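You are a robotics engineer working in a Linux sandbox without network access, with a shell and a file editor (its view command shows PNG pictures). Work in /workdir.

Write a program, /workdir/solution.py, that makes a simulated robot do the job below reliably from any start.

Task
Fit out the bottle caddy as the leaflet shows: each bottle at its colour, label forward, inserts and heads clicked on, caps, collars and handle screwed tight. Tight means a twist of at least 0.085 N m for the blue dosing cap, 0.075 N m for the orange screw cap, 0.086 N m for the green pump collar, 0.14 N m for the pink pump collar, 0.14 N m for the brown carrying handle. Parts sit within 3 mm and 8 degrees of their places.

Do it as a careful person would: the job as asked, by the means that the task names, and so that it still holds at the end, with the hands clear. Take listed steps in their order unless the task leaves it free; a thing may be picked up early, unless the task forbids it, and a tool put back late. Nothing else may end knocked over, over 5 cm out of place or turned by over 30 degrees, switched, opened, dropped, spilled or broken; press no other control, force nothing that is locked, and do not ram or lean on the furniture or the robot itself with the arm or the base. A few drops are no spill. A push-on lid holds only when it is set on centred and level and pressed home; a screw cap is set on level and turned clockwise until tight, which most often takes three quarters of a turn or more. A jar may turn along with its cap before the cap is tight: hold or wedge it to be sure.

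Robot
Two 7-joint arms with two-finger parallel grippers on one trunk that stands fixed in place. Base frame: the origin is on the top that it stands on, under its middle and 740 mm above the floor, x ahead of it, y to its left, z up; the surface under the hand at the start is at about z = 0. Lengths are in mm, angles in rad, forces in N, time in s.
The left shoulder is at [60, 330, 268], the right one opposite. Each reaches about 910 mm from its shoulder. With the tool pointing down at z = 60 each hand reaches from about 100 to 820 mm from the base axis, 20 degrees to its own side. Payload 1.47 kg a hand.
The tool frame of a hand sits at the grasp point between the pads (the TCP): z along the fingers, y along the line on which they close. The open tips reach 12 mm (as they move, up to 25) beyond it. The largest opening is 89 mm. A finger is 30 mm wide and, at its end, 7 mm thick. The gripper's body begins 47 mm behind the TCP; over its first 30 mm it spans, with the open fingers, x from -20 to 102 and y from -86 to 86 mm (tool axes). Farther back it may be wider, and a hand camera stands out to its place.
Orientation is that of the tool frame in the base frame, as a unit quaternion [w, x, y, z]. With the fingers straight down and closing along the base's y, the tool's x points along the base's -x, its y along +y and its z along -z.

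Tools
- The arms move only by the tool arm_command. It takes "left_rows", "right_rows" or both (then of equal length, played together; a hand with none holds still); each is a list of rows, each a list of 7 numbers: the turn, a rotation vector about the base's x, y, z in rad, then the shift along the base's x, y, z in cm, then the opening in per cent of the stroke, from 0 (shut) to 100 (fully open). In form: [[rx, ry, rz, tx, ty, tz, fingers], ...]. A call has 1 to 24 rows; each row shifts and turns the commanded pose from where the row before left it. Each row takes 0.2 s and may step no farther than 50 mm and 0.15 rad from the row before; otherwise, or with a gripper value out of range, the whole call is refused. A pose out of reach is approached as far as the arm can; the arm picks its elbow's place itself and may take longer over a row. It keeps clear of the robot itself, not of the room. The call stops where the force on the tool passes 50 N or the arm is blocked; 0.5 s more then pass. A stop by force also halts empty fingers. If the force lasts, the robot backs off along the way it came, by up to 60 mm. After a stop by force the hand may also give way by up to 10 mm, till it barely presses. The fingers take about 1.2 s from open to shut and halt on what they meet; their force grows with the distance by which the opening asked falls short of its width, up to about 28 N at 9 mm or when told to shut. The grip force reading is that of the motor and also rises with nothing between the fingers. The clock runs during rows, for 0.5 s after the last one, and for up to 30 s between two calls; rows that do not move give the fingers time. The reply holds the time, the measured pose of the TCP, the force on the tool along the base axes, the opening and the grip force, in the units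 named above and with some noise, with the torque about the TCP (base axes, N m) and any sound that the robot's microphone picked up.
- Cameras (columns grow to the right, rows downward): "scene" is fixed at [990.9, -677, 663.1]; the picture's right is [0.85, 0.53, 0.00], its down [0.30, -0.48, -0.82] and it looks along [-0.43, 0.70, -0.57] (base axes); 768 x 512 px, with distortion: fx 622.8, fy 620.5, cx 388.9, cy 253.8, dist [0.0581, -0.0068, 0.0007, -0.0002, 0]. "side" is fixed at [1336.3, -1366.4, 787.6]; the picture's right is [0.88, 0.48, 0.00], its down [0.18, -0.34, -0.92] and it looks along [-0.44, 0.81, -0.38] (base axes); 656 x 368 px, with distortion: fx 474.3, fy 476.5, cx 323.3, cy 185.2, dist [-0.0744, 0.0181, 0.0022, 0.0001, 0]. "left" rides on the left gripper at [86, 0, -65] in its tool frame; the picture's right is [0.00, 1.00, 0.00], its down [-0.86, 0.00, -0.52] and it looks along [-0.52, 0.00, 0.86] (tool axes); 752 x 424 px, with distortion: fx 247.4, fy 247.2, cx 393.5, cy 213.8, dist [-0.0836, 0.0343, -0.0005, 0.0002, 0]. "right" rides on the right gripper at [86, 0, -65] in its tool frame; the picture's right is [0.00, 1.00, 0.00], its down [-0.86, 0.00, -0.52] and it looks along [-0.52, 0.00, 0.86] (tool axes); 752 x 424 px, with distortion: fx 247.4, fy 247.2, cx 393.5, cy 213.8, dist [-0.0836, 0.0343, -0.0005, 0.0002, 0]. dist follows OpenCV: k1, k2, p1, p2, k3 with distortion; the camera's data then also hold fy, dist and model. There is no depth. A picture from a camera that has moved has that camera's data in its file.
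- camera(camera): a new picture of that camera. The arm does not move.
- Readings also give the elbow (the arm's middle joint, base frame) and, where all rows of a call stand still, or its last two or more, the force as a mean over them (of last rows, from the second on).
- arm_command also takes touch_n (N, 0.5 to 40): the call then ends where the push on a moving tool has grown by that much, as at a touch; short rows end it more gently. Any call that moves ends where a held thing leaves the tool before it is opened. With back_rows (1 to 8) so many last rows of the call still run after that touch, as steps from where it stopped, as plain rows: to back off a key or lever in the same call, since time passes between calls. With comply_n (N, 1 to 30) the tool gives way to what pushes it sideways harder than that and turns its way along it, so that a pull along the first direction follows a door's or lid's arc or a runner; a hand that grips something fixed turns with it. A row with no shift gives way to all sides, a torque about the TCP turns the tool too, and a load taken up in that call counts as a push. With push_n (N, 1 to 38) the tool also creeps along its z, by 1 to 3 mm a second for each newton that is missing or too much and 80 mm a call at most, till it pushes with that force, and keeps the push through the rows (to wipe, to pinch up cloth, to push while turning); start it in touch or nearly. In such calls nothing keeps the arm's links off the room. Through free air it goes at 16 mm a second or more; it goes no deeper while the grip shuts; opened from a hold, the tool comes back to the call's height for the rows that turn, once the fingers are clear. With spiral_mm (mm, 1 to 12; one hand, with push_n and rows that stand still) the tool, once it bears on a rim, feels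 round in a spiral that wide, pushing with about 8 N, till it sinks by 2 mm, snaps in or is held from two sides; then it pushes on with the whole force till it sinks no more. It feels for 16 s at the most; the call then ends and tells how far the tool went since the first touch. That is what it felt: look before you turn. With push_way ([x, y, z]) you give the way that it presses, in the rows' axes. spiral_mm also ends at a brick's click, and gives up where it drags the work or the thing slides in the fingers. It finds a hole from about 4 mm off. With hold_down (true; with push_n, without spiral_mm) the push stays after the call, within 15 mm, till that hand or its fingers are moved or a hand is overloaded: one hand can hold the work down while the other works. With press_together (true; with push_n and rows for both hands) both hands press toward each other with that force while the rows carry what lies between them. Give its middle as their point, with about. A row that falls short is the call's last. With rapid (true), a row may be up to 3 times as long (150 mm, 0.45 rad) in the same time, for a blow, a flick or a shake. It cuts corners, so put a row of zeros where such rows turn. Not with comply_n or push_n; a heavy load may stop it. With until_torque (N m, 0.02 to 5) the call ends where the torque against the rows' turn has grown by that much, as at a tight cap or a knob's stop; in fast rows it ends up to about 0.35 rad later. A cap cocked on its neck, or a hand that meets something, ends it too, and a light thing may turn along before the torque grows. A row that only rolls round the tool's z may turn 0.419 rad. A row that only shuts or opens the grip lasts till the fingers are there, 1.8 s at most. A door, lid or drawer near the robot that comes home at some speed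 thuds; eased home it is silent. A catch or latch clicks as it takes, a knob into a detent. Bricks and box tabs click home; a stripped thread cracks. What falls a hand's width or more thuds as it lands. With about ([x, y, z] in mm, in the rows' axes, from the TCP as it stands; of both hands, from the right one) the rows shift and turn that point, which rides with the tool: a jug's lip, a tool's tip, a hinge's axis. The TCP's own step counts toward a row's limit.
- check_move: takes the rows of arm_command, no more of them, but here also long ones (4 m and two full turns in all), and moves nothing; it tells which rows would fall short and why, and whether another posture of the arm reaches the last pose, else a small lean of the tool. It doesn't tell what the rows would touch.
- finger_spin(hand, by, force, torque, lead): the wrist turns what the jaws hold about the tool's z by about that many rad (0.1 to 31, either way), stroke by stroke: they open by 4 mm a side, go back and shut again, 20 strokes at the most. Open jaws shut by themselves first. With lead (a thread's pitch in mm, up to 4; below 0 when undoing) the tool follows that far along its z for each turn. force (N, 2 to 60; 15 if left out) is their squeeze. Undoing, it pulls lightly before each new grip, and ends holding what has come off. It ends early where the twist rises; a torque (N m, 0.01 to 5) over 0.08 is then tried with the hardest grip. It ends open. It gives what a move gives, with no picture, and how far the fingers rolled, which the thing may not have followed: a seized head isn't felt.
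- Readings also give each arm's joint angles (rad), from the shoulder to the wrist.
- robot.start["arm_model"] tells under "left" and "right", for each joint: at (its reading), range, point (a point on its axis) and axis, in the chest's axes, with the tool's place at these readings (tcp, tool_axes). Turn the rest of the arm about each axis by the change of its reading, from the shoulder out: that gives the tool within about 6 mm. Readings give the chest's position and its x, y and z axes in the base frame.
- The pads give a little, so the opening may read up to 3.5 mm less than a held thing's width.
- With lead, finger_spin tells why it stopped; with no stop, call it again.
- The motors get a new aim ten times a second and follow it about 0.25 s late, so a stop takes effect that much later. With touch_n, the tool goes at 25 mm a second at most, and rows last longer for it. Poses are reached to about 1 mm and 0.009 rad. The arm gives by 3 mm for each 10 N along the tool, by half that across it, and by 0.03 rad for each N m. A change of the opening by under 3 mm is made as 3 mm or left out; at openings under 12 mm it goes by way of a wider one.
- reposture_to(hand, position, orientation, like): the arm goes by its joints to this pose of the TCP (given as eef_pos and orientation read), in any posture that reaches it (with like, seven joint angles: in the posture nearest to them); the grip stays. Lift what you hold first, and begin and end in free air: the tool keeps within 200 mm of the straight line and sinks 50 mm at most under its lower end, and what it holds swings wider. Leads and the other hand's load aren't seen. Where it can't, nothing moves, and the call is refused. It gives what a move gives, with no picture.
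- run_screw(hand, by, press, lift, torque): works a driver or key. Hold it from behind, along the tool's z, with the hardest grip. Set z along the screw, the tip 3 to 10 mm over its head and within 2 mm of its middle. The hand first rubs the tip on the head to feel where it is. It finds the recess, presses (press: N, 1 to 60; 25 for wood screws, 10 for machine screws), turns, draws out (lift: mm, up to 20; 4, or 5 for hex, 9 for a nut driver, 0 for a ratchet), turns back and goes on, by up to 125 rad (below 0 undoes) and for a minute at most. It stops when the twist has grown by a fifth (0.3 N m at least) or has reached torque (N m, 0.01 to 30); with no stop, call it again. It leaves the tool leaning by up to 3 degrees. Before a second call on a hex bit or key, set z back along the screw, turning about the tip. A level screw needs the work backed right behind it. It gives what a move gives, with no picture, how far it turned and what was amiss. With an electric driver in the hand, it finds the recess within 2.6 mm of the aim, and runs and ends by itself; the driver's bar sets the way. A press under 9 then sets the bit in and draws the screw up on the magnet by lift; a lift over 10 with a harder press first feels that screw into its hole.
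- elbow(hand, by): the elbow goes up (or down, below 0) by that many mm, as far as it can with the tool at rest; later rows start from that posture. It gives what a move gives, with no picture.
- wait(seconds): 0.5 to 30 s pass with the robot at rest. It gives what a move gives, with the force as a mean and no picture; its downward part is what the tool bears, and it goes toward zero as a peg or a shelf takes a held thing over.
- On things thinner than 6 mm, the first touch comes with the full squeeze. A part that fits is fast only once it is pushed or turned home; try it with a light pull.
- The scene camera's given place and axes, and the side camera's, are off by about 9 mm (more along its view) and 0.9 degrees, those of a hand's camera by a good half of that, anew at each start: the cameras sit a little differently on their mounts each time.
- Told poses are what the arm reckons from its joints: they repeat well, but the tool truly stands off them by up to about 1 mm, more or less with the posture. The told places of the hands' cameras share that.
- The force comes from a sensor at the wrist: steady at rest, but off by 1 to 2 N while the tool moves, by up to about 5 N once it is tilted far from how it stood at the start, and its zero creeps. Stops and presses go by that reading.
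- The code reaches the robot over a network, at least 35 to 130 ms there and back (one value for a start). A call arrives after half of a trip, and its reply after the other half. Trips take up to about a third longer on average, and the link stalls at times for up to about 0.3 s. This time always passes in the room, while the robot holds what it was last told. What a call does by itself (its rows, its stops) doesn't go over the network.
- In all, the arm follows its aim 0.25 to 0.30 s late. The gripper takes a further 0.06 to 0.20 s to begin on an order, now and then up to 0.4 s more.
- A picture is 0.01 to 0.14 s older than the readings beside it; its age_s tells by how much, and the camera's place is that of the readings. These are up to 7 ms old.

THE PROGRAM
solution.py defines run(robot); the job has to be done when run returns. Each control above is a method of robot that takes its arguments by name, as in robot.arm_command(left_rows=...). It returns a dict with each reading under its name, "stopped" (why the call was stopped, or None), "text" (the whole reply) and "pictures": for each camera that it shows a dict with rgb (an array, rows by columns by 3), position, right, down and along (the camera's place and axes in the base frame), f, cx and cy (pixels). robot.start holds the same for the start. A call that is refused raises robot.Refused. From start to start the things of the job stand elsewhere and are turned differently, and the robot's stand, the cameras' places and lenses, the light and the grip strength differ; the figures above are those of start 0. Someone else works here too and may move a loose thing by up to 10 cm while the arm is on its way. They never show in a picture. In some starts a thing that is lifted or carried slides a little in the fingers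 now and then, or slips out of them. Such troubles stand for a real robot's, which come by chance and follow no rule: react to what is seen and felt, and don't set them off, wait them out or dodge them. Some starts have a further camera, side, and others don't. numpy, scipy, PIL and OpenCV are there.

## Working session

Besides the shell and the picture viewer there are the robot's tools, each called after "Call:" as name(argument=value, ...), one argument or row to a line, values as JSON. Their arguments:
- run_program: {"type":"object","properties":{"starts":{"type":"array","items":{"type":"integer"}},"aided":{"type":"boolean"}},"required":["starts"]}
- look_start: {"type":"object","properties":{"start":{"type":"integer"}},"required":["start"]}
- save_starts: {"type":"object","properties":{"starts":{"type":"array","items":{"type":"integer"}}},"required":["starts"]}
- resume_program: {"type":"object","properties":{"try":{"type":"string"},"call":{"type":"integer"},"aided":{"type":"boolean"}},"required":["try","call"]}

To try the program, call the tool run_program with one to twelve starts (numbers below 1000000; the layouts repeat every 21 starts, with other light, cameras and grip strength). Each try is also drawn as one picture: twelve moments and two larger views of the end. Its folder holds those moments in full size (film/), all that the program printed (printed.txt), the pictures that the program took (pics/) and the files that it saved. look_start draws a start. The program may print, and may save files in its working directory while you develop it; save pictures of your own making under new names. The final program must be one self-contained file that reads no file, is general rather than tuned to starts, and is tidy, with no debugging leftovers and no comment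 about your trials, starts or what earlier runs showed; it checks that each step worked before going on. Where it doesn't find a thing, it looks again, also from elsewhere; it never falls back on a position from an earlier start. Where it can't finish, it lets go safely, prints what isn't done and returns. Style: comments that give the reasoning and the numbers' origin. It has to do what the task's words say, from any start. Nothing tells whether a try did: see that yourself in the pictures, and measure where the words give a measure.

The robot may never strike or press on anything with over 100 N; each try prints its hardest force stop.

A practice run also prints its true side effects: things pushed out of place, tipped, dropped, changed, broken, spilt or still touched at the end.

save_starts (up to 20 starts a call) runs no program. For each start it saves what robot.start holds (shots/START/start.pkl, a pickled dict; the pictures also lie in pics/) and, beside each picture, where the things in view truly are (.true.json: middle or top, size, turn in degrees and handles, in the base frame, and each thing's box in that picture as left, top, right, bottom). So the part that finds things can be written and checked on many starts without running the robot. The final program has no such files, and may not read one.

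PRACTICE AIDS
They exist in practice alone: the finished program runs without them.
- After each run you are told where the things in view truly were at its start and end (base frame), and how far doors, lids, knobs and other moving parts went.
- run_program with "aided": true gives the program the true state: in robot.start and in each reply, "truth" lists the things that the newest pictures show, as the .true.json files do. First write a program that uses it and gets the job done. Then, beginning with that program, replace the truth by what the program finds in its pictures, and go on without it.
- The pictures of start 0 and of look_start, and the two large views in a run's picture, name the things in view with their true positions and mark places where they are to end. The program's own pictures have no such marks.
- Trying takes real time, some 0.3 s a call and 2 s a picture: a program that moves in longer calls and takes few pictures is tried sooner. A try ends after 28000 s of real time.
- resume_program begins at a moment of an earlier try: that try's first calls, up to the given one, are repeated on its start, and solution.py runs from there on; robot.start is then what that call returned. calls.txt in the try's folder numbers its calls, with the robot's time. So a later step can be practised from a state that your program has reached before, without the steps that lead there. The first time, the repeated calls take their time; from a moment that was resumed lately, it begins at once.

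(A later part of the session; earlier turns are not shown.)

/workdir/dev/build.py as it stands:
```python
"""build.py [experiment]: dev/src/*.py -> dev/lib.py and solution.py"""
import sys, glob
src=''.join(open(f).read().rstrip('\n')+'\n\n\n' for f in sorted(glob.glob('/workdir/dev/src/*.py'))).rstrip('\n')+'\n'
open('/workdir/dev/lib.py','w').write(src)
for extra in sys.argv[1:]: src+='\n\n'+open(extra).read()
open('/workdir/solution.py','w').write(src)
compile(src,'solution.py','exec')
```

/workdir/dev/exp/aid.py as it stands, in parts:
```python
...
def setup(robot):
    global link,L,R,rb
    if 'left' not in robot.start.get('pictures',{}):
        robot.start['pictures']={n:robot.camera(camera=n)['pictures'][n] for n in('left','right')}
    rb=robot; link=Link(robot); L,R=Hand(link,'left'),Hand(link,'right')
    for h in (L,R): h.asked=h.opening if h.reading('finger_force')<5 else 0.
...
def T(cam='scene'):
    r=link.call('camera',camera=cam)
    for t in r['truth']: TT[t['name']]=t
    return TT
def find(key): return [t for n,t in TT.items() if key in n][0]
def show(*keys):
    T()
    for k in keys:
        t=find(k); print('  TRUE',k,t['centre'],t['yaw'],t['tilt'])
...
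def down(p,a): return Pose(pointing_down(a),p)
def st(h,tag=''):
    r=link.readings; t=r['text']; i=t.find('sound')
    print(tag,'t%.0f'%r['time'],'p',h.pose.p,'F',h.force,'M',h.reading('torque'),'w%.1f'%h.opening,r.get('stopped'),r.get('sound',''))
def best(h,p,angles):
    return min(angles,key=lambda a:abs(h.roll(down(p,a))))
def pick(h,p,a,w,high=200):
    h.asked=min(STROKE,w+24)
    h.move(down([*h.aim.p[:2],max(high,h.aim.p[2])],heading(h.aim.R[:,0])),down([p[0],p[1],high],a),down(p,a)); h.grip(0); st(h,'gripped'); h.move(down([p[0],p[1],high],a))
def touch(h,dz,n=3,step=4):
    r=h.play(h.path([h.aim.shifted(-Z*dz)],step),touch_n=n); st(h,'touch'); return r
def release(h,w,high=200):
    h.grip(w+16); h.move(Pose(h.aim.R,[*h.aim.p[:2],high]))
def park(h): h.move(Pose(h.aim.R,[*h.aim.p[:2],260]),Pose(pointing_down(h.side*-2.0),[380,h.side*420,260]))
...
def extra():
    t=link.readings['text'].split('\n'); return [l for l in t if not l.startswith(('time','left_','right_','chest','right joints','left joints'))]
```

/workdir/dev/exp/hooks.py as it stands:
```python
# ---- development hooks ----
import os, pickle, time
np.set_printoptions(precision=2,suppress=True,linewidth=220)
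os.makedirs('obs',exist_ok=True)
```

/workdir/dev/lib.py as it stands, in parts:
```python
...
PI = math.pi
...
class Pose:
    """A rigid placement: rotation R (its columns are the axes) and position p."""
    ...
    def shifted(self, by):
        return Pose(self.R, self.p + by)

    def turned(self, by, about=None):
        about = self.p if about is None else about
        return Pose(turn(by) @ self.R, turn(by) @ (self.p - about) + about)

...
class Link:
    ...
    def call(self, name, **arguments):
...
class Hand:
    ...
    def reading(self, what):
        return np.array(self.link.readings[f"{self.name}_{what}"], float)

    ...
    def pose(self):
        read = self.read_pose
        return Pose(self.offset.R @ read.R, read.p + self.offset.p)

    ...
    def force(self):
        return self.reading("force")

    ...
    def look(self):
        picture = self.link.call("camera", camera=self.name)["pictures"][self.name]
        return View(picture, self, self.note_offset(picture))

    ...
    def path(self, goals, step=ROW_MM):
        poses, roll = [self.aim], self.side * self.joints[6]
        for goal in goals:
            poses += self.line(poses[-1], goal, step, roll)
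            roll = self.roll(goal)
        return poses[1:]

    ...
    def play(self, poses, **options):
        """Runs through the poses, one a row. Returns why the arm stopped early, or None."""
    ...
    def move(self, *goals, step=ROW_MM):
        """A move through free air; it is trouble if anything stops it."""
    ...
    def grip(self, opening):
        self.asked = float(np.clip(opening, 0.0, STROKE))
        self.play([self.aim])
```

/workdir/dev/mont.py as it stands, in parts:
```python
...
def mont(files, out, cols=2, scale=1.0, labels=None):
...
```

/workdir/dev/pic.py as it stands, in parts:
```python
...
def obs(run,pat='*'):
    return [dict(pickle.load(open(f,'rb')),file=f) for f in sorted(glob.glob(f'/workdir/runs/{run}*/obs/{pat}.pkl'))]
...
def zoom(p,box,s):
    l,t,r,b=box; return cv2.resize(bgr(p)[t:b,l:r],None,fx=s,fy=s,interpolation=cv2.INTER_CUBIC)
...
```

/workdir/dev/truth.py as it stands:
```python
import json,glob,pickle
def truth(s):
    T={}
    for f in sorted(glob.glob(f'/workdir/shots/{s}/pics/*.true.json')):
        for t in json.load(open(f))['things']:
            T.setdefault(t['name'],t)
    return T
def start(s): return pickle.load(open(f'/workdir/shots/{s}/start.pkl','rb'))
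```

```bash
cd /workdir; cut -c1-330 runs/013_start11/printed.txt | head -40
```

```text
push t166 p [428.59 -17.4  146.46] F [-4.4 -4.9 23.9] M [-0.11  0.06 -0.02] w11.3 None 
[]
push t168 p [425.89 -19.9  144.76] F [-1.8 -2.2 29.6] M [-0.04 -0.06 -0.01] w11.3 None 
['heard: snap'] [-3.39, -3.52, 28.16]
  TRUE dropper [425.0, -19.0, 117.0] 86.0 0
  TRUE caddy [425.0, -69.0, 33.0] 90.0 0
gripped t176 p [ 559.29 -395.8    32.46] F [-2.7  4.9  9.1] M [ 0.33 -0.17  0.11] w36.7 None 
above t180 p [ 423.13 -190.43  158.87] F [-0.2 -0.6 -0.9] M [ 0.09 -0.03 -0.01] w36.7 None 
touch t182 p [ 423.83 -190.43  141.57] F [-0.1 -0.4 -0.5] M [ 0.08 -0.03 -0.01] w36.7 stopped in row 8 (right hand): the force on the tool changed by as much as was asked; the commanded pose now lies on the row's line, as far along as the tool got 
spin t213 p [ 424.78 -190.46  139.61] F [-0.4 -0.3 -0.2] M [ 0.05 -0.05 -0.01] w54.7 None 
['fingers rolled: 7.994', 'strokes: 4']
  TRUE dosing [423.0, -190.0, 122.0] -31.0 0
  TRUE blue bottle [423.0, -190.0, 66.0] 86.0 0
  TRUE caddy [424.0, -70.0, 33.0] 90.0 0
spin t252 p [ 424.08 -191.06  135.81] F [-0.2  0.1 -0.4] M [ 0.   -0.01 -0.01] w54.7 the twist at the wrist rose to the torque asked for 
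['fingers rolled: 6.074', 'strokes: 4', 'stopped: the twist at the wrist rose to the torque asked for']
  TRUE dosing [424.0, -189.0, 119.0] -71.0 0
  TRUE blue bottle [424.0, -189.0, 66.0] 88.0 0
  TRUE caddy [424.0, -70.0, 33.0] 90.0 0
spin t265 p [ 424.08 -190.66  136.01] F [ 0.2  0.1 -0.6] M [ 0.    0.04 -0.01] w54.7 the twist at the wrist rose to the torque asked for 
['fingers rolled: 0.017', 'strokes: 2', 'stopped: the twist at the wrist rose to the torque asked for']
  TRUE dosing [423.0, -189.0, 119.0] -75.0 0
  TRUE blue bottle [423.0, -189.0, 66.0] 86.0 0
  TRUE caddy [424.0, -70.0, 33.0] 90.0 0
  TRUE dosing [423.0, -189.0, 119.0] -75.0 0
  TRUE blue bottle [423.0, -189.0, 66.0] 86.0 0
  TRUE caddy [424.0, -70.0, 33.0] 90.0 0
gripped t273 p [ 541.84 -148.78   41.46] F [-0.5  0.   0.1] M [-0.01 -0.03 -0.01] w31.7 None 
above t279 p [424.3  -19.06 168.15] F [-0.1  0.1 -0.3] M [-0.04 -0.02 -0.01] w31.7 None 
touch t281 p [424.2  -19.56 151.15] F [-0.1  0.2  0.3] M [-0.02  0.01  0.  ] w31.7 stopped in row 8 (right hand): the force on the tool changed by as much as was asked; the commanded pose now lies on the row's line, as far along as the tool got 
turn t282 p [425.81 -17.99 151.56] F [ 0.6 -0.1  3. ] M [-0.06 -0.1   0.01] w31.7 None 
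[] [-0.26, 0.05, -0.23]
turn t284 p [425.51 -17.69 151.76] F [1.2 0.4 4.1] M [ 0.05 -0.09  0.02] w31.7 None 
[] [-0.26, 0.05, -0.23]
turn t285 p [426.11 -17.89 151.96] F [1.4 0.6 4. ] M [-0.07 -0.07  0.03] w31.7 None 
[] [-0.26, 0.05, -0.23]
turn t287 p [425.71 -18.59 151.96] F [ 0.7 -0.5  4.6] M [-0.11 -0.08  0.03] w31.7 None 
[] [-0.26, 0.05, -0.23]
turn t288 p [426.11 -18.99 152.16] F [ 0.9 -0.8  3. ] M [-0.08 -0.04  0.02] w31.7 None 
[] [-0.26, 0.05, -0.23]
```

View /workdir/runs/013_start11/film.png

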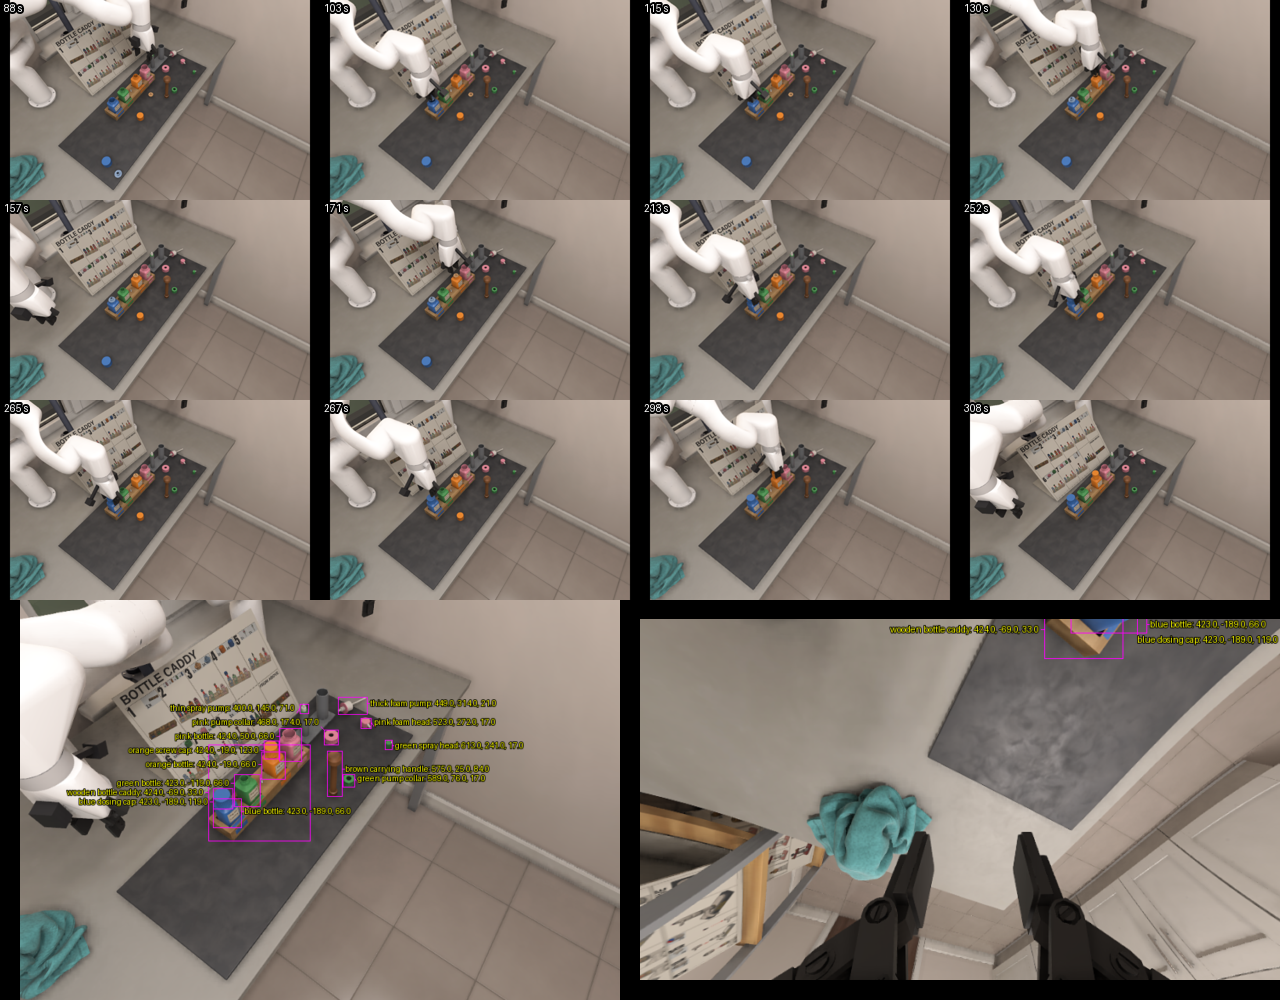

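```bash
cd /workdir; python -c "
import sys; sys.path.insert(0,'dev')
from pic import *
for p in obs('013'): print(p['file'][-14:],p['st']['time'],p['st']['right_joint angles'],p['st']['right_elbow'],p['st']['right joints allow a turn about the tool\'s z of'])
from truth import *
print(start(11)['arm_model']['right']['range'])
"; cat runs/013_start11/calls.txt | awk '{printf "%s:%s:%s ",$1,$2,substr($4,1,3)}' | tail -c 900
```

```text
/001_right.pkl 180.0 [0.25, -0.171, 0.117, 2.431, 0.026, 0.895, 0.346] [60.0, -323.9, 566.0] [2.793, -3.491]
/002_right.pkl 182.2 [0.248, -0.138, 0.119, 2.454, 0.021, 0.84, 0.349] [69.8, -320.9, 565.1] [2.793, -3.491]
/003_right.pkl 264.6 [0.08, -0.131, 0.283, 2.463, 0.058, 0.815, 1.864] [70.2, -315.2, 565.1] [2.793, -3.491]
/004_right.pkl 267.1 [0.082, -0.241, 0.267, 2.365, 0.082, 1.019, 1.841] [38.2, -318.0, 564.9] [1.222, -5.061]
/005_right.pkl 278.6 [0.204, 0.11, 0.517, 2.103, -0.07, 0.942, -1.74] [131.1, -289.1, 553.9] [4.712, -1.222]
/006_right.pkl 280.8 [0.208, 0.138, 0.513, 2.126, -0.089, 0.897, -1.726] [138.0, -287.1, 551.9] [4.712, -1.396]
/007_right.pkl 300.9 [1.58, 0.215, -0.906, 2.135, 0.218, 0.881, 3.086] [101.1, -235.9, 547.0] [0.524, -6.283]
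/008_right.pkl 303.4 [1.981, 0.218, -1.34, 2.054, 0.246, 1.045, 3.063] [77.0, -240.9, 550.9] [0.524, -6.283]
[[-3.05433, 3.05433], [-2.02458, 2.05949], [-3.05433, 3.05433], [-0.05236, 3.15905], [-3.05433, 3.05433], [-1.65806, 3.10669], [-3.05433, 3.05433]]
149.4:arm 94:149.4:cam 95:151.1:arm 96:152.1:arm 97:152.1:cam 98:152.2:cam 99:156.8:arm 100:156.9:cam 101:157.1:cam 102:157.2:cam 103:158.6:arm 104:163.2:arm 105:164.6:arm 106:165.8:arm 107:168.4:arm 108:170.1:arm 109:171.1:arm 110:171.2:cam 111:171.2:cam 112:174.7:arm 113:176.3:arm 114:177.8:arm 115:180.0:arm 116:180.1:cam 117:182.2:arm 118:182.2:cam 119:213.3:fin 120:213.4:cam 121:251.6:fin 122:251.7:cam 123:264.6:fin 124:264.7:cam 125:264.7:cam 126:265.5:arm 127:267.1:arm 128:267.2:cam 129:267.3:cam 130:267.3:cam 131:271.4:arm 132:272.8:arm 133:274.2:arm 134:278.6:arm 135:278.6:cam 136:280.8:arm 137:280.8:cam 138:282.4:arm 139:283.9:arm 140:285.3:arm 141:286.8:arm 142:288.2:arm 143:289.6:arm 144:291.0:arm 145:292.4:arm 146:293.8:arm 147:295.2:arm 148:296.6:arm 149:298.1:arm 150:299.5:arm 151:300.9:arm 152:300.9:cam 153:302.3:arm 154:303.4:arm 155:303.4:cam 156:303.5:cam 157:308.4:arm 
```

```bash
cd /workdir
cat > dev/exp/e4.py <<'E'
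def run(robot):
    setup(robot); T()
    R.play([R.aim]*6,push_n=6,spiral_mm=4); st(R,'spiral'); print(extra()); R.aim=R.pose; show('screw cap','orange bottle','caddy')
    print('R',R.pose.tilt)
    link.call('finger_spin',hand='right',by=25,force=15,torque=0.05,lead=3); st(R,'spin'); print(extra(),R.joints); show('screw cap','orange bottle','caddy')
    R.aim=R.pose; R.asked=R.opening
    R.grip(0); 
    out=[]
    for k in range(16):
        R.play([R.aim.turned(-Z*0.05)]); out.append(R.reading('torque')[2]); 
        if extra(): print(k,extra())
        if abs(out[-1])>0.13: break
    print(out); show('screw cap','orange bottle','caddy')
    out=[]
    for k in range(14):
        R.play([R.aim.turned(Z*0.05)]); out.append(R.reading('torque')[2]); 
    print(out); show('screw cap','orange bottle','caddy')
    out=[]
    for k in range(30):
        R.play([R.aim.turned(-Z*0.06)]); out.append(R.reading('torque')[2]); 
        if extra(): print(k,extra())
    print(out); show('screw cap','orange bottle','caddy')
E
python dev/build.py dev/exp/hooks.py dev/exp/aid.py dev/exp/e4.py
```

```text
(no output)
```

Call:
resume_program(
  try="013_start11",
  call=137,
  aided=true,
)

```text
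start 11: the program ran to its end; ended at 394 s after 59 calls; force stops 0; side effects: caddy shampoo cap is still touched; picture: runs/014_start11/film.png
truly, at the start (base frame, mm): wooden bottle caddy middle [425.0, -70.0, 33.0], turned 90.0 degrees; blue bottle middle [385.0, -378.0, 58.0], turned -159.0 degrees; green bottle middle [509.0, -243.0, 58.0], turned 160.0 degrees; orange bottle middle [474.0, -391.0, 58.0], turned 78.0 degrees; pink bottle middle [424.0, -264.0, 58.0], turned -86.0 degrees; thin spray pump middle [400.0, 145.0, 71.0], turned 90.0 degrees; thick foam pump middle [449.0, 314.0, 20.0], turned -17.0 degrees; pale blue pour spout middle [629.0, -404.0, 19.0], turned 179.0 degrees; blue dosing cap middle [561.0, -395.0, 24.0], turned 71.0 degrees; pale orange dropper plug middle [505.0, -15.0, 17.0], turned 84.0 degrees; orange screw cap middle [542.0, -149.0, 22.0], turned 7.0 degrees; green pump collar middle [589.0, 76.0, 17.0], turned -34.0 degrees; green spray head middle [613.0, 241.0, 17.0], turned 150.0 degrees; pink pump collar middle [468.0, 174.0, 17.0], turned 9.0 degrees; pink foam head middle [523.0, 272.0, 17.0], turned 62.0 degrees; brown carrying handle middle [575.0, 25.0, 84.0], turned 90.0 degrees
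truly, at the end (base frame, mm): wooden bottle caddy middle [424.0, -69.0, 33.0], turned 89.0 degrees; blue bottle middle [423.0, -189.0, 66.0], turned 86.0 degrees; green bottle middle [423.0, -119.0, 66.0], turned 89.0 degrees; orange bottle middle [425.0, -19.0, 66.0], turned 81.0 degrees; pink bottle middle [425.0, 50.0, 66.0], turned 89.0 degrees; thin spray pump middle [400.0, 145.0, 71.0], turned 90.0 degrees; thick foam pump middle [449.0, 314.0, 21.0], turned -17.0 degrees; pale blue pour spout middle [423.0, -189.0, 119.0], turned 174.0 degrees; blue dosing cap middle [423.0, -189.0, 119.0], turned -76.0 degrees; pale orange dropper plug middle [425.0, -19.0, 117.0], turned 77.0 degrees; orange screw cap middle [425.0, -19.0, 117.0], turned 118.0 degrees; green pump collar middle [589.0, 76.0, 17.0], turned -34.0 degrees; green spray head middle [613.0, 241.0, 17.0], turned 150.0 degrees; pink pump collar middle [468.0, 174.0, 17.0], turned 9.0 degrees; pink foam head middle [523.0, 272.0, 17.0], turned 62.0 degrees; brown carrying handle middle [575.0, 25.0, 84.0], turned 90.0 degrees
spiral t298 p [425.7  -18.87 151.43] F [-1.5  0.9  6.8] M [-0.03  0.09 -0.02] w31.7 None 
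['the right tool went since the first touch: [-0.1, 0.1, 0.2]']
  TRUE screw cap [423.0, -17.0, 132.0] 151.0 0
  TRUE orange bottle [425.0, -20.0, 66.0] 90.0 1
  TRUE caddy [424.0, -69.0, 33.0] 90.0 0
R 3.1351803491574417
spin t353 p [426.3  -19.67 145.13] F [-0.5 -0.1 -0.2] M [ 0.02 -0.06 -0.01] w48.0 the twist at the wrist rose to the torque asked for 
['fingers rolled: 12.549', 'strokes: 6', 'stopped: the twist at the wrist rose to the torque asked for'] [ 0.4   0.13  0.31  2.14 -0.06  0.87  0.72]
  TRUE screw cap [424.0, -19.0, 117.0] 130.0 0
  TRUE orange bottle [424.0, -19.0, 66.0] 88.0 0
  TRUE caddy [424.0, -69.0, 33.0] 90.0 0
[np.float64(0.0), np.float64(0.11), np.float64(0.13), np.float64(0.35)]
  TRUE screw cap [424.0, -19.0, 117.0] 119.0 0
  TRUE orange bottle [424.0, -19.0, 66.0] 83.0 0
  TRUE caddy [424.0, -69.0, 33.0] 90.0 0
[np.float64(-0.01), np.float64(-0.01), np.float64(-0.02), np.float64(-0.01), np.float64(-0.14), np.float64(-0.13), np.float64(-0.15), np.float64(-0.14), np.float64(-0.12), np.float64(-0.1), np.float64(-0.08), np.float64(-0.07), np.float64(-0.06), np.float64(-0.03)]
  TRUE screw cap [424.0, -19.0, 117.0] 158.0 0
  TRUE orange bottle [424.0, -19.0, 66.0] 95.0 0
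  TRUE caddy [424.0, -69.0, 33.0] 90.0 0
[np.float64(-0.01), np.float64(0.0), np.float64(0.01), np.float64(0.03), np.float64(0.05), np.float64(0.06), np.float64(0.07), np.float64(0.08), np.float64(0.13), np.float64(0.14), np.float64(0.12), np.float64(0.41), np.float64(0.38), np.float64(0.36), np.float64(0.34), np.float64(0.34), np.float64(0.37), np.float64(0.34), np.float64(0.37), np.float64(0.38), np.float64(0.42), np.float64(0.43), np.float64(0.34), np.float64(0.31), np.float64(0.36), np.float64(0.4), np.float64(0.38), np.float64(0.33), np.float64(0.37), np.float64(0.41)]
  TRUE screw cap [425.0, -19.0, 117.0] 118.0 0
  TRUE orange bottle [425.0, -19.0, 66.0] 81.0 0
  TRUE caddy [424.0, -69.0, 33.0] 89.0 0
```

```bash
cd /workdir
tail -1 runs/014_start11/calls.txt
cat > dev/exp/e5.py <<'E'
def resync(h,high=210):
    h.play(h.path([Pose(h.aim.R,[*h.aim.p[:2],high])])); h.aim=h.pose
def run(robot):
    setup(robot); T()
    R.aim=R.pose; R.grip(50); resync(R); park(R)
    T(); b=find('green bottle')['centre']; t=find('thin')['centre']
    a=-0.6
    pick(L,np.array([t[0],t[1],107+25.]),a,13,high=270); L.look(); show('thin')
    L.move(down([b[0],b[1],270],a),down([b[0],b[1],236],a)); L.look(); touch(L,110,n=2,step=5); L.look(); show('thin','green bottle')
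    release(L,13); L.look(); show('thin')
    t=find('green pump collar')['centre']; pick(L,np.array([t[0],t[1],8+4+24.7]),a,29,high=220); L.look(); show('green pump collar','thin')
    b=find('thin')['centre']
    L.move(down([b[0],b[1],220],a),down([b[0],b[1],172],a)); L.look(); touch(L,45,n=2,step=3); L.look(); show('green pump collar','thin')
    link.call('finger_spin',hand='left',by=25,force=15,torque=0.11,lead=3); st(L,'spin'); print(extra(),L.joints); show('green pump collar','thin','green bottle','caddy')
    L.aim=L.pose; L.asked=L.opening; L.grip(0); out=[]
    for k in range(10):
        L.play([L.aim.turned(-Z*0.04)]); out.append(float(L.reading('torque')[2]))
        if abs(out[-1])>0.25: break
    print(out); show('green pump collar','thin','green bottle')
    L.grip(50); resync(L); L.look()
    t=find('green spray head'); a=math.radians(t['yaw'])+PI/2
    a=best(L,t['centre'],[a,a+PI]); pick(L,np.array([*t['centre'][:2],8+4+25.]),a,16,high=220); L.look(); show('green spray head','thin')
    b=find('thin')['centre']; L.move(down([b[0],b[1],220],0),down([b[0],b[1],172],0)); L.look(); touch(L,25,n=2,step=2); L.look(); show('green spray head','thin')
E
python dev/build.py dev/exp/hooks.py dev/exp/aid.py dev/exp/e5.py
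```

```text
196 394.2 s camera
```

Call:
resume_program(
  try="014_start11",
  call=196,
  aided=true,
)

```text
start 11: the program ran to its end; ended at 511 s after 60 calls; force stops 0; side effects: caddy cleaner head is still touched; picture: runs/015_start11/film.png
truly, at the start (base frame, mm): wooden bottle caddy middle [425.0, -70.0, 33.0], turned 90.0 degrees; blue bottle middle [385.0, -378.0, 58.0], turned -159.0 degrees; green bottle middle [509.0, -243.0, 58.0], turned 160.0 degrees; orange bottle middle [474.0, -391.0, 58.0], turned 78.0 degrees; pink bottle middle [424.0, -264.0, 58.0], turned -86.0 degrees; thin spray pump middle [400.0, 145.0, 71.0], turned 90.0 degrees; thick foam pump middle [449.0, 314.0, 20.0], turned -17.0 degrees; pale blue pour spout middle [629.0, -404.0, 19.0], turned 179.0 degrees; blue dosing cap middle [561.0, -395.0, 24.0], turned 71.0 degrees; pale orange dropper plug middle [505.0, -15.0, 17.0], turned 84.0 degrees; orange screw cap middle [542.0, -149.0, 22.0], turned 7.0 degrees; green pump collar middle [589.0, 76.0, 17.0], turned -34.0 degrees; green spray head middle [613.0, 241.0, 17.0], turned 150.0 degrees; pink pump collar middle [468.0, 174.0, 17.0], turned 9.0 degrees; pink foam head middle [523.0, 272.0, 17.0], turned 62.0 degrees; brown carrying handle middle [575.0, 25.0, 84.0], turned 90.0 degrees
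truly, at the end (base frame, mm): wooden bottle caddy middle [424.0, -69.0, 33.0], turned 89.0 degrees; blue bottle middle [423.0, -189.0, 66.0], turned 85.0 degrees; green bottle middle [423.0, -119.0, 66.0], turned 84.0 degrees; orange bottle middle [425.0, -19.0, 66.0], turned 84.0 degrees; pink bottle middle [425.0, 50.0, 66.0], turned 89.0 degrees; thin spray pump middle [423.0, -119.0, 83.0], turned 63.0 degrees; thick foam pump middle [449.0, 314.0, 21.0], turned -17.0 degrees; pale blue pour spout middle [423.0, -189.0, 119.0], turned 174.0 degrees; blue dosing cap middle [423.0, -189.0, 119.0], turned -76.0 degrees; pale orange dropper plug middle [425.0, -19.0, 117.0], turned 79.0 degrees; orange screw cap middle [425.0, -19.0, 117.0], turned 121.0 degrees; green pump collar middle [423.0, -119.0, 112.0], turned -30.0 degrees; green spray head middle [424.0, -120.0, 147.0], turned 90.0 degrees; pink pump collar middle [468.0, 174.0, 17.0], turned 9.0 degrees; pink foam head middle [523.0, 272.0, 17.0], turned 62.0 degrees; brown carrying handle middle [571.0, 15.0, 85.0], turned 91.0 degrees
gripped t410 p [400.17 144.9  132.04] F [ 0.  -0.3  0. ] M [0.04 0.02 0.  ] w12.7 None 
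  TRUE thin [400.0, 145.0, 209.0] 90.0 0
touch t418 p [ 423.93 -118.28  145.38] F [0.4 0.2 0.6] M [0.01 0.07 0.  ] w12.7 stopped in row 20 (left hand): the force on the tool changed by as much as was asked; the commanded pose now lies on the row's line, as far along as the tool got 
  TRUE thin [423.0, -119.0, 84.0] 90.0 0
  TRUE green bottle [423.0, -119.0, 66.0] 89.0 0
  TRUE thin [423.0, -118.0, 84.0] 90.0 1
gripped t425 p [588.18  75.3   36.11] F [ 0.5 -0.3  0.5] M [0.04 0.08 0.  ] w28.8 None 
  TRUE green pump collar [588.0, 75.0, 201.0] -34.0 0
  TRUE thin [423.0, -118.0, 84.0] 90.0 1
touch t433 p [ 423.35 -118.04  137.66] F [0.9 0.1 0.5] M [-0.07  0.08  0.  ] w28.8 stopped in row 14 (left hand): the force on the tool changed by as much as was asked; the commanded pose now lies on the row's line, as far along as the tool got 
  TRUE green pump collar [423.0, -119.0, 118.0] -34.0 0
  TRUE thin [422.0, -118.0, 85.0] 91.0 2
spin t483 p [ 423.64 -119.19  131.94] F [ 0.1 -0.3  0.2] M [0.03 0.03 0.01] w43.9 the twist at the wrist rose to the torque asked for 
['fingers rolled: 11.676', 'strokes: 6', 'stopped: the twist at the wrist rose to the torque asked for'] [ 0.4   0.54  0.6   1.69 -0.35  1.03 -1.15]
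  TRUE green pump collar [424.0, -119.0, 112.0] -8.0 0
  TRUE thin [423.0, -119.0, 84.0] 72.0 0
  TRUE green bottle [424.0, -119.0, 66.0] 85.0 0
  TRUE caddy [424.0, -69.0, 33.0] 89.0 0
[0.07, 0.18, 0.16, 0.15, 0.16, 0.15, 0.12, 0.09, 0.17, 0.14]
  TRUE green pump collar [423.0, -119.0, 112.0] -31.0 0
  TRUE thin [423.0, -120.0, 83.0] 62.0 0
  TRUE green bottle [423.0, -119.0, 66.0] 83.0 0
gripped t504 p [611.42 239.57  37.09] F [-0.1  0.2  0.4] M [-0.04 -0.01 -0.01] w16.1 None 
  TRUE green spray head [614.0, 241.0, 201.0] 150.0 0
  TRUE thin [423.0, -119.0, 83.0] 63.0 0
touch t511 p [ 422.74 -118.95  166.01] F [ 0.3 -0.4  1.4] M [-0.02  0.02  0.01] w16.1 stopped in row 6 (left hand): the force on the tool changed by as much as was asked; the commanded pose now lies on the row's line, as far along as the tool got 
  TRUE green spray head [424.0, -120.0, 147.0] 90.0 0
  TRUE thin [423.0, -119.0, 83.0] 63.0 0
```

```bash
cd /workdir; cut -c1-130 runs/015_start11/printed.txt | head -14
```

```text
gripped t410 p [400.17 144.9  132.04] F [ 0.  -0.3  0. ] M [0.04 0.02 0.  ] w12.7 None 
  TRUE thin [400.0, 145.0, 209.0] 90.0 0
touch t418 p [ 423.93 -118.28  145.38] F [0.4 0.2 0.6] M [0.01 0.07 0.  ] w12.7 stopped in row 20 (left hand): the force on the to
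  TRUE thin [423.0, -119.0, 84.0] 90.0 0
  TRUE green bottle [423.0, -119.0, 66.0] 89.0 0
  TRUE thin [423.0, -118.0, 84.0] 90.0 1
gripped t425 p [588.18  75.3   36.11] F [ 0.5 -0.3  0.5] M [0.04 0.08 0.  ] w28.8 None 
  TRUE green pump collar [588.0, 75.0, 201.0] -34.0 0
  TRUE thin [423.0, -118.0, 84.0] 90.0 1
touch t433 p [ 423.35 -118.04  137.66] F [0.9 0.1 0.5] M [-0.07  0.08  0.  ] w28.8 stopped in row 14 (left hand): the force on the
  TRUE green pump collar [423.0, -119.0, 118.0] -34.0 0
  TRUE thin [422.0, -118.0, 85.0] 91.0 2
spin t483 p [ 423.64 -119.19  131.94] F [ 0.1 -0.3  0.2] M [0.03 0.03 0.01] w43.9 the twist at the wrist rose to the torque asked 
['fingers rolled: 11.676', 'strokes: 6', 'stopped: the twist at the wrist rose to the torque asked for'] [ 0.4   0.54  0.6   1.69 
```

```bash
cd /workdir; tail -1 runs/015_start11/calls.txt; python -c "
import sys; sys.path.insert(0,'dev')
from pic import *; from mont import mont
O=obs('015'); print(len(O))
ims=[zoom(O[k],(290,130,490,424),1.6) for k in (1,2,3,5,6,7,9,10)]+[zoom(p,(290,130,490,424),1.6) for p in obs('013')[4:6]]
mont(ims,'/tmp/a.png',5,1,list(range(10)))
"
```

```text
256 510.9 s camera
11
```

View /tmp/a.png

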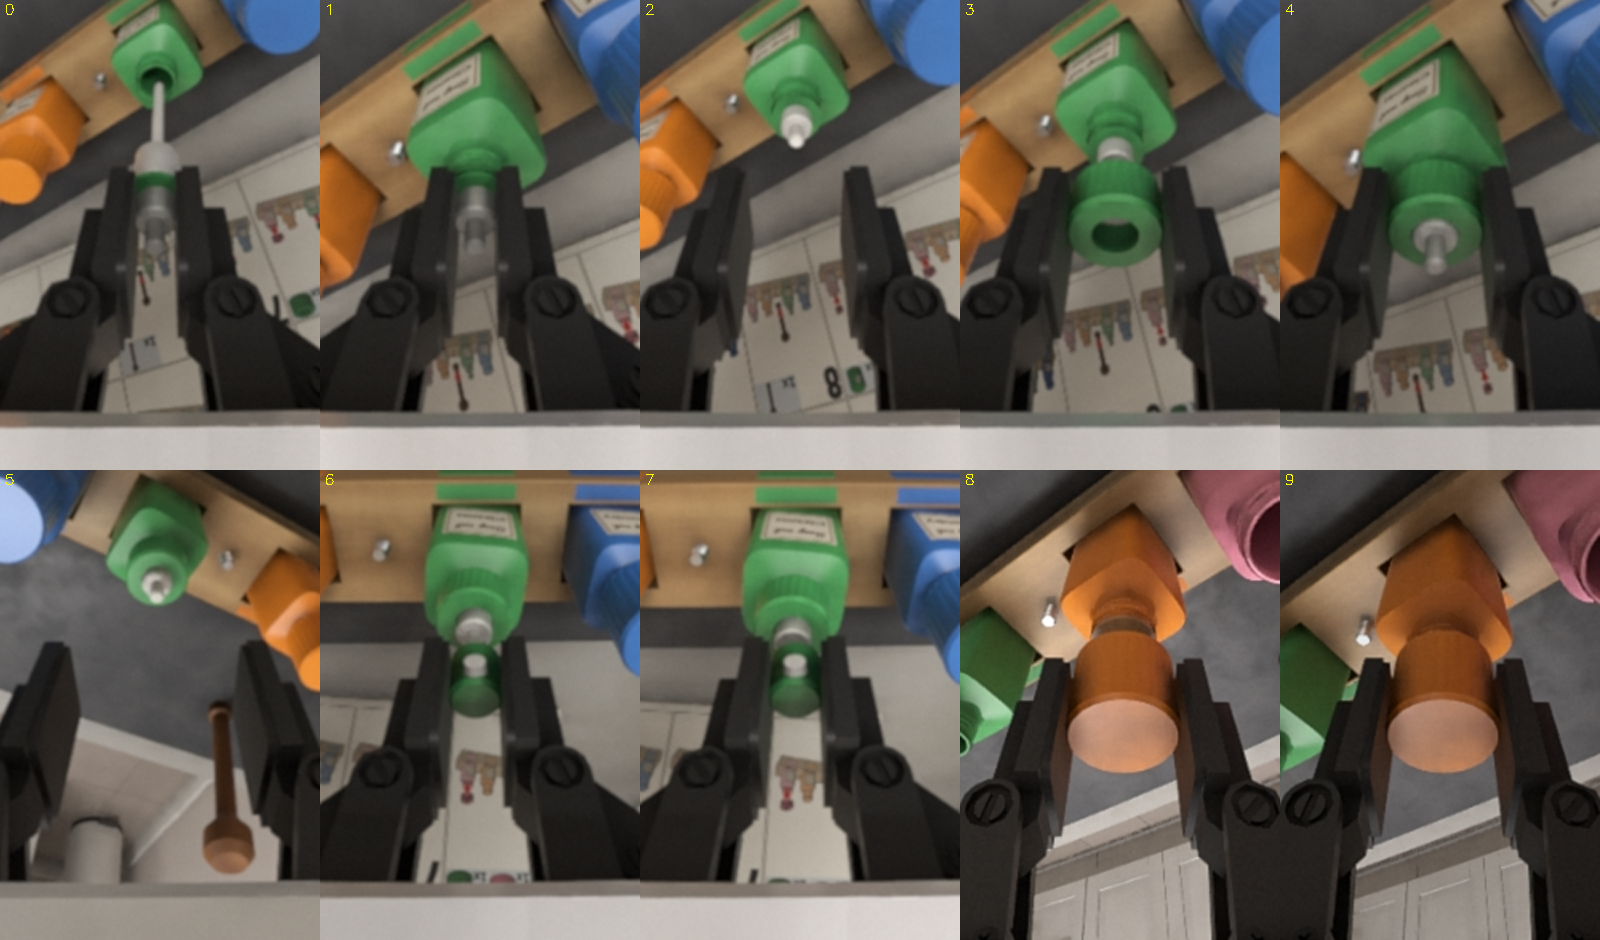

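```bash
cd /workdir
cat > dev/exp/e6.py <<'E'
def resync(h,high=210):
    h.play(h.path([Pose(h.aim.R,[*h.aim.p[:2],high])])); h.aim=h.pose
def run(robot):
    setup(robot); T()
    L.play([L.aim]*6,push_n=6,spiral_mm=3); st(L,'spiral'); print(extra()); L.aim=L.pose; show('green spray head','thin','green bottle'); L.look()
    for f in (8,14,20,26,32):
        L.play([L.aim]*6,push_n=f,comply_n=2); st(L,'push'); print(extra()); show('green spray head')
        if 'snap' in link.readings['text']: break
    L.look(); L.grip(34); resync(L,260); show('green spray head','thin','caddy')
    t=find('handle')['centre']; c=find('caddy')['centre']
    pick(L,np.array([t[0],t[1],t[2]+76-30+24.4]),0,34,high=270); L.look(); show('handle')
    L.move(down([c[0],c[1],270],0),down([c[0],c[1],212],0)); L.look(); show('handle'); touch(L,30,n=2,step=2); L.look(); show('handle')
    if L.pose.p[2]>202:
        L.play([L.aim]*6,push_n=6,spiral_mm=4); st(L,'spiral'); print(extra()); L.aim=L.pose; show('handle','caddy'); L.look()
E
python dev/build.py dev/exp/hooks.py dev/exp/aid.py dev/exp/e6.py
```

```text
(no output)
```

Call:
resume_program(
  try="015_start11",
  call=256,
  aided=true,
)

```text
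start 11: the program ran to its end; ended at 568 s after 34 calls; force stops 0; side effects: caddy handle is still touched; picture: runs/016_start11/film.png
truly, at the start (base frame, mm): wooden bottle caddy middle [425.0, -70.0, 33.0], turned 90.0 degrees; blue bottle middle [385.0, -378.0, 58.0], turned -159.0 degrees; green bottle middle [509.0, -243.0, 58.0], turned 160.0 degrees; orange bottle middle [474.0, -391.0, 58.0], turned 78.0 degrees; pink bottle middle [424.0, -264.0, 58.0], turned -86.0 degrees; thin spray pump middle [400.0, 145.0, 71.0], turned 90.0 degrees; thick foam pump middle [449.0, 314.0, 20.0], turned -17.0 degrees; pale blue pour spout middle [629.0, -404.0, 19.0], turned 179.0 degrees; blue dosing cap middle [561.0, -395.0, 24.0], turned 71.0 degrees; pale orange dropper plug middle [505.0, -15.0, 17.0], turned 84.0 degrees; orange screw cap middle [542.0, -149.0, 22.0], turned 7.0 degrees; green pump collar middle [589.0, 76.0, 17.0], turned -34.0 degrees; green spray head middle [613.0, 241.0, 17.0], turned 150.0 degrees; pink pump collar middle [468.0, 174.0, 17.0], turned 9.0 degrees; pink foam head middle [523.0, 272.0, 17.0], turned 62.0 degrees; brown carrying handle middle [575.0, 25.0, 84.0], turned 90.0 degrees
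truly, at the end (base frame, mm): wooden bottle caddy middle [424.0, -70.0, 33.0], turned 89.0 degrees; blue bottle middle [423.0, -190.0, 66.0], turned 85.0 degrees; green bottle middle [424.0, -120.0, 66.0], turned 89.0 degrees; orange bottle middle [425.0, -20.0, 66.0], turned 84.0 degrees; pink bottle middle [425.0, 50.0, 66.0], turned 89.0 degrees; thin spray pump middle [424.0, -121.0, 83.0], turned 67.0 degrees; thick foam pump middle [449.0, 314.0, 21.0], turned -17.0 degrees; blue dosing cap middle [423.0, -190.0, 119.0], turned -76.0 degrees; orange screw cap middle [425.0, -20.0, 117.0], turned 121.0 degrees; green pump collar middle [424.0, -120.0, 112.0], turned -25.0 degrees; green spray head middle [425.0, -121.0, 139.0], turned 89.0 degrees; pink pump collar middle [468.0, 174.0, 17.0], turned 9.0 degrees; pink foam head middle [524.0, 272.0, 17.0], turned 62.0 degrees; brown carrying handle middle [424.0, -71.0, 134.0], turned 91.0 degrees; black parts board middle [490.0, -70.0, 10.0], turned 90.0 degrees; bottle caddy leaflet middle [180.0, 31.0, 133.0], turned 85.0 degrees
spiral t528 p [ 424.77 -120.75  165.87] F [-0.9  1.4  7.7] M [ 0.02  0.05 -0.01] w16.1 None 
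['the left tool went since the first touch: [1.9, -1.0, -0.7]']
  TRUE green spray head [427.0, -122.0, 146.0] 91.0 0
  TRUE thin [424.0, -121.0, 84.0] 68.0 1
  TRUE green bottle [424.0, -120.0, 66.0] 89.0 1
push t530 p [ 425.07 -120.54  165.93] F [-1.6  1.1  7.9] M [0.04 0.01 0.02] w16.1 None 
[]
  TRUE green spray head [427.0, -122.0, 146.0] 90.0 0
push t532 p [ 424.67 -120.34  165.63] F [-2.2  1.9 14.4] M [0.02 0.05 0.01] w16.1 None 
[]
  TRUE green spray head [427.0, -121.0, 146.0] 90.0 0
push t534 p [ 424.07 -119.74  163.53] F [-2.6  2.5 20.1] M [0.02 0.05 0.01] w16.1 None 
[]
  TRUE green spray head [426.0, -121.0, 144.0] 90.0 1
push t536 p [ 423.67 -119.34  162.33] F [-1.7  2.8 24.3] M [-0.01  0.    0.01] w16.1 None 
[]
  TRUE green spray head [426.0, -121.0, 143.0] 90.0 1
push t538 p [ 423.57 -119.34  148.63] F [-0.1  1.6 24.1] M [-0.08  0.04 -0.01] w16.1 None 
['heard: snap']
  TRUE green spray head [426.0, -121.0, 139.0] 90.0 1
  TRUE green spray head [425.0, -121.0, 139.0] 90.0 1
  TRUE thin [424.0, -121.0, 83.0] 68.0 0
  TRUE caddy [424.0, -70.0, 33.0] 89.0 0
gripped t545 p [571.55  15.13 155.3 ] F [-0.1  0.4  0.9] M [-0.04 -0.01  0.01] w34.8 None 
  TRUE handle [572.0, 19.0, 199.0] 91.0 6
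  TRUE handle [425.0, -66.0, 141.0] 91.0 6
touch t550 p [424.6  -70.11 205.11] F [0.2 0.5 1.1] M [-0.07  0.    0.01] w34.3 stopped in row 5 (left hand): the force on the tool changed by as much as was asked; the commanded pose now lies on the row's line, as far along as the tool got 
  TRUE handle [425.0, -66.0, 135.0] 91.0 6
spiral t568 p [424.39 -70.06 203.62] F [0.7 0.1 5.6] M [-0.12 -0.16  0.  ] w33.6 None 
['the left tool went since the first touch: [-0.6, 0.2, -1.9]']
  TRUE handle [424.0, -71.0, 134.0] 91.0 2
  TRUE caddy [424.0, -70.0, 33.0] 89.0 0
```

```bash
cd /workdir; cut -c1-130 runs/016_start11/printed.txt | head -16;tail -1 runs/016_start11/calls.txt
```

```text
spiral t528 p [ 424.77 -120.75  165.87] F [-0.9  1.4  7.7] M [ 0.02  0.05 -0.01] w16.1 None 
['the left tool went since the first touch: [1.9, -1.0, -0.7]']
  TRUE green spray head [427.0, -122.0, 146.0] 91.0 0
  TRUE thin [424.0, -121.0, 84.0] 68.0 1
  TRUE green bottle [424.0, -120.0, 66.0] 89.0 1
push t530 p [ 425.07 -120.54  165.93] F [-1.6  1.1  7.9] M [0.04 0.01 0.02] w16.1 None 
[]
  TRUE green spray head [427.0, -122.0, 146.0] 90.0 0
push t532 p [ 424.67 -120.34  165.63] F [-2.2  1.9 14.4] M [0.02 0.05 0.01] w16.1 None 
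[]
  TRUE green spray head [427.0, -121.0, 146.0] 90.0 0
push t534 p [ 424.07 -119.74  163.53] F [-2.6  2.5 20.1] M [0.02 0.05 0.01] w16.1 None 
[]
  TRUE green spray head [426.0, -121.0, 144.0] 90.0 1
push t536 p [ 423.67 -119.34  162.33] F [-1.7  2.8 24.3] M [-0.01  0.    0.01] w16.1 None 
[]
290 567.7 s camera
```

```bash
cd /workdir
cat > dev/exp/e7.py <<'E'
def resync(h,high=210):
    h.play(h.path([Pose(h.aim.R,[*h.aim.p[:2],high])])); h.aim=h.pose
def run(robot):
    setup(robot); T()
    resync(L,215); base=L.aim
    rng=np.random.default_rng(0); E=[]
    for k in range(12):
        d=np.r_[rng.uniform(-1.5,1.5,2),0]; top=base.shifted(d)
        L.play([top,top]+[top.shifted(-Z*0.7*(i+1)) for i in range(5)],touch_n=2); E.append(L.pose.p-L.aim.p)
        if k<4: 
            L.play([L.aim]*3); print(E[-1],L.pose.p-L.aim.p)
    print('peck err',np.mean(E,0),np.std(E,0))
    L.play([base]); show('handle','caddy')
    pts=sorted([(i+j/2,j*0.866) for i in range(-5,6) for j in range(-5,6)],key=lambda p:(round(math.hypot(*p),2),math.atan2(p[1],p[0])))
    for k,(u,v) in enumerate(pts[:37]):
        top=Pose(base.R,[base.p[0]+u*1.0,base.p[1]+v*1.0+1,206])
        L.play([Pose(top.R,[*L.aim.p[:2],206]),top])
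        r=L.play([top.shifted(-Z*0.8*(i+1)) for i in range(7)],touch_n=2); print(k,L.pose.p,L.force[2],bool(r),end=' | ')
        if not r: break
    print(); touch(L,20,n=2,step=1); show('handle','caddy'); L.look()
    link.call('finger_spin',hand='left',by=30,force=20,torque=0.1,lead=1.5); st(L,'spin'); print(extra(),L.joints); show('handle','caddy')
    L.aim=L.pose; L.asked=L.opening; L.grip(0); out=[]
    for k in range(24):
        L.play([L.aim.turned(-Z*0.06)]); out.append(float(L.reading('torque')[2]))
        if extra(): print(extra())
    print(out); show('handle','caddy'); out=[]
    for k in range(20):
        L.play([L.aim.turned(Z*0.06)]); out.append(float(L.reading('torque')[2]))
    print(out); show('handle','caddy')
E
python dev/build.py dev/exp/hooks.py dev/exp/aid.py dev/exp/e7.py
```

```text
(no output)
```

Call:
resume_program(
  try="016_start11",
  call=290,
  aided=true,
)

```text
start 11: the program crashed; ended at 568 s after 0 calls; force stops 0; side effects: caddy handle is still touched; picture: runs/017_start11/film.png
truly, at the start (base frame, mm): wooden bottle caddy middle [425.0, -70.0, 33.0], turned 90.0 degrees; blue bottle middle [385.0, -378.0, 58.0], turned -159.0 degrees; green bottle middle [509.0, -243.0, 58.0], turned 160.0 degrees; orange bottle middle [474.0, -391.0, 58.0], turned 78.0 degrees; pink bottle middle [424.0, -264.0, 58.0], turned -86.0 degrees; thin spray pump middle [400.0, 145.0, 71.0], turned 90.0 degrees; thick foam pump middle [449.0, 314.0, 20.0], turned -17.0 degrees; pale blue pour spout middle [629.0, -404.0, 19.0], turned 179.0 degrees; blue dosing cap middle [561.0, -395.0, 24.0], turned 71.0 degrees; pale orange dropper plug middle [505.0, -15.0, 17.0], turned 84.0 degrees; orange screw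 cap middle [542.0, -149.0, 22.0], turned 7.0 degrees; green pump collar middle [589.0, 76.0, 17.0], turned -34.0 degrees; green spray head middle [613.0, 241.0, 17.0], turned 150.0 degrees; pink pump collar middle [468.0, 174.0, 17.0], turned 9.0 degrees; pink foam head middle [523.0, 272.0, 17.0], turned 62.0 degrees; brown carrying handle middle [575.0, 25.0, 84.0], turned 90.0 degrees
truly, at the end (base frame, mm): wooden bottle caddy middle [424.0, -70.0, 33.0], turned 89.0 degrees; blue bottle middle [423.0, -190.0, 66.0], turned 85.0 degrees; green bottle middle [424.0, -120.0, 66.0], turned 89.0 degrees; orange bottle middle [425.0, -20.0, 66.0], turned 84.0 degrees; pink bottle middle [425.0, 50.0, 66.0], turned 89.0 degrees; thin spray pump middle [424.0, -121.0, 83.0], turned 67.0 degrees; thick foam pump middle [449.0, 314.0, 21.0], turned -17.0 degrees; blue dosing cap middle [423.0, -190.0, 119.0], turned -76.0 degrees; orange screw cap middle [425.0, -20.0, 117.0], turned 121.0 degrees; green pump collar middle [424.0, -120.0, 112.0], turned -25.0 degrees; green spray head middle [425.0, -121.0, 139.0], turned 89.0 degrees; pink pump collar middle [468.0, 174.0, 17.0], turned 9.0 degrees; pink foam head middle [524.0, 272.0, 17.0], turned 62.0 degrees; brown carrying handle middle [424.0, -71.0, 134.0], turned 91.0 degrees; black parts board middle [490.0, -70.0, 10.0], turned 90.0 degrees; bottle caddy leaflet middle [180.0, 31.0, 133.0], turned 85.0 degrees
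Traceback (most recent call last):
  File "solution.py", line 377, in run
    setup(robot); T()
    ~~~~~^^^^^^^
  File "solution.py", line 330, in setup
    rb=robot; link=Link(robot); L,R=Hand(link,'left'),Hand(link,'right')
                                                      ~~~~^^^^^^^^^^^^^^
  File "solution.py", line 209, in __init__
    self.note_offset(link.robot.start["pictures"][name])
                     ~~~~~~~~~~~~~~~~~~~~~~~~~~~~^^^^^^
KeyError: 'right'
```

```bash
cd /workdir; sed -i "s/if 'left' not in robot.start.get('pictures',{}):/if len(robot.start.get('pictures',{}))<3:/" dev/exp/aid.py; python dev/build.py dev/exp/hooks.py dev/exp/aid.py dev/exp/e7.py
```

```text
(no output)
```

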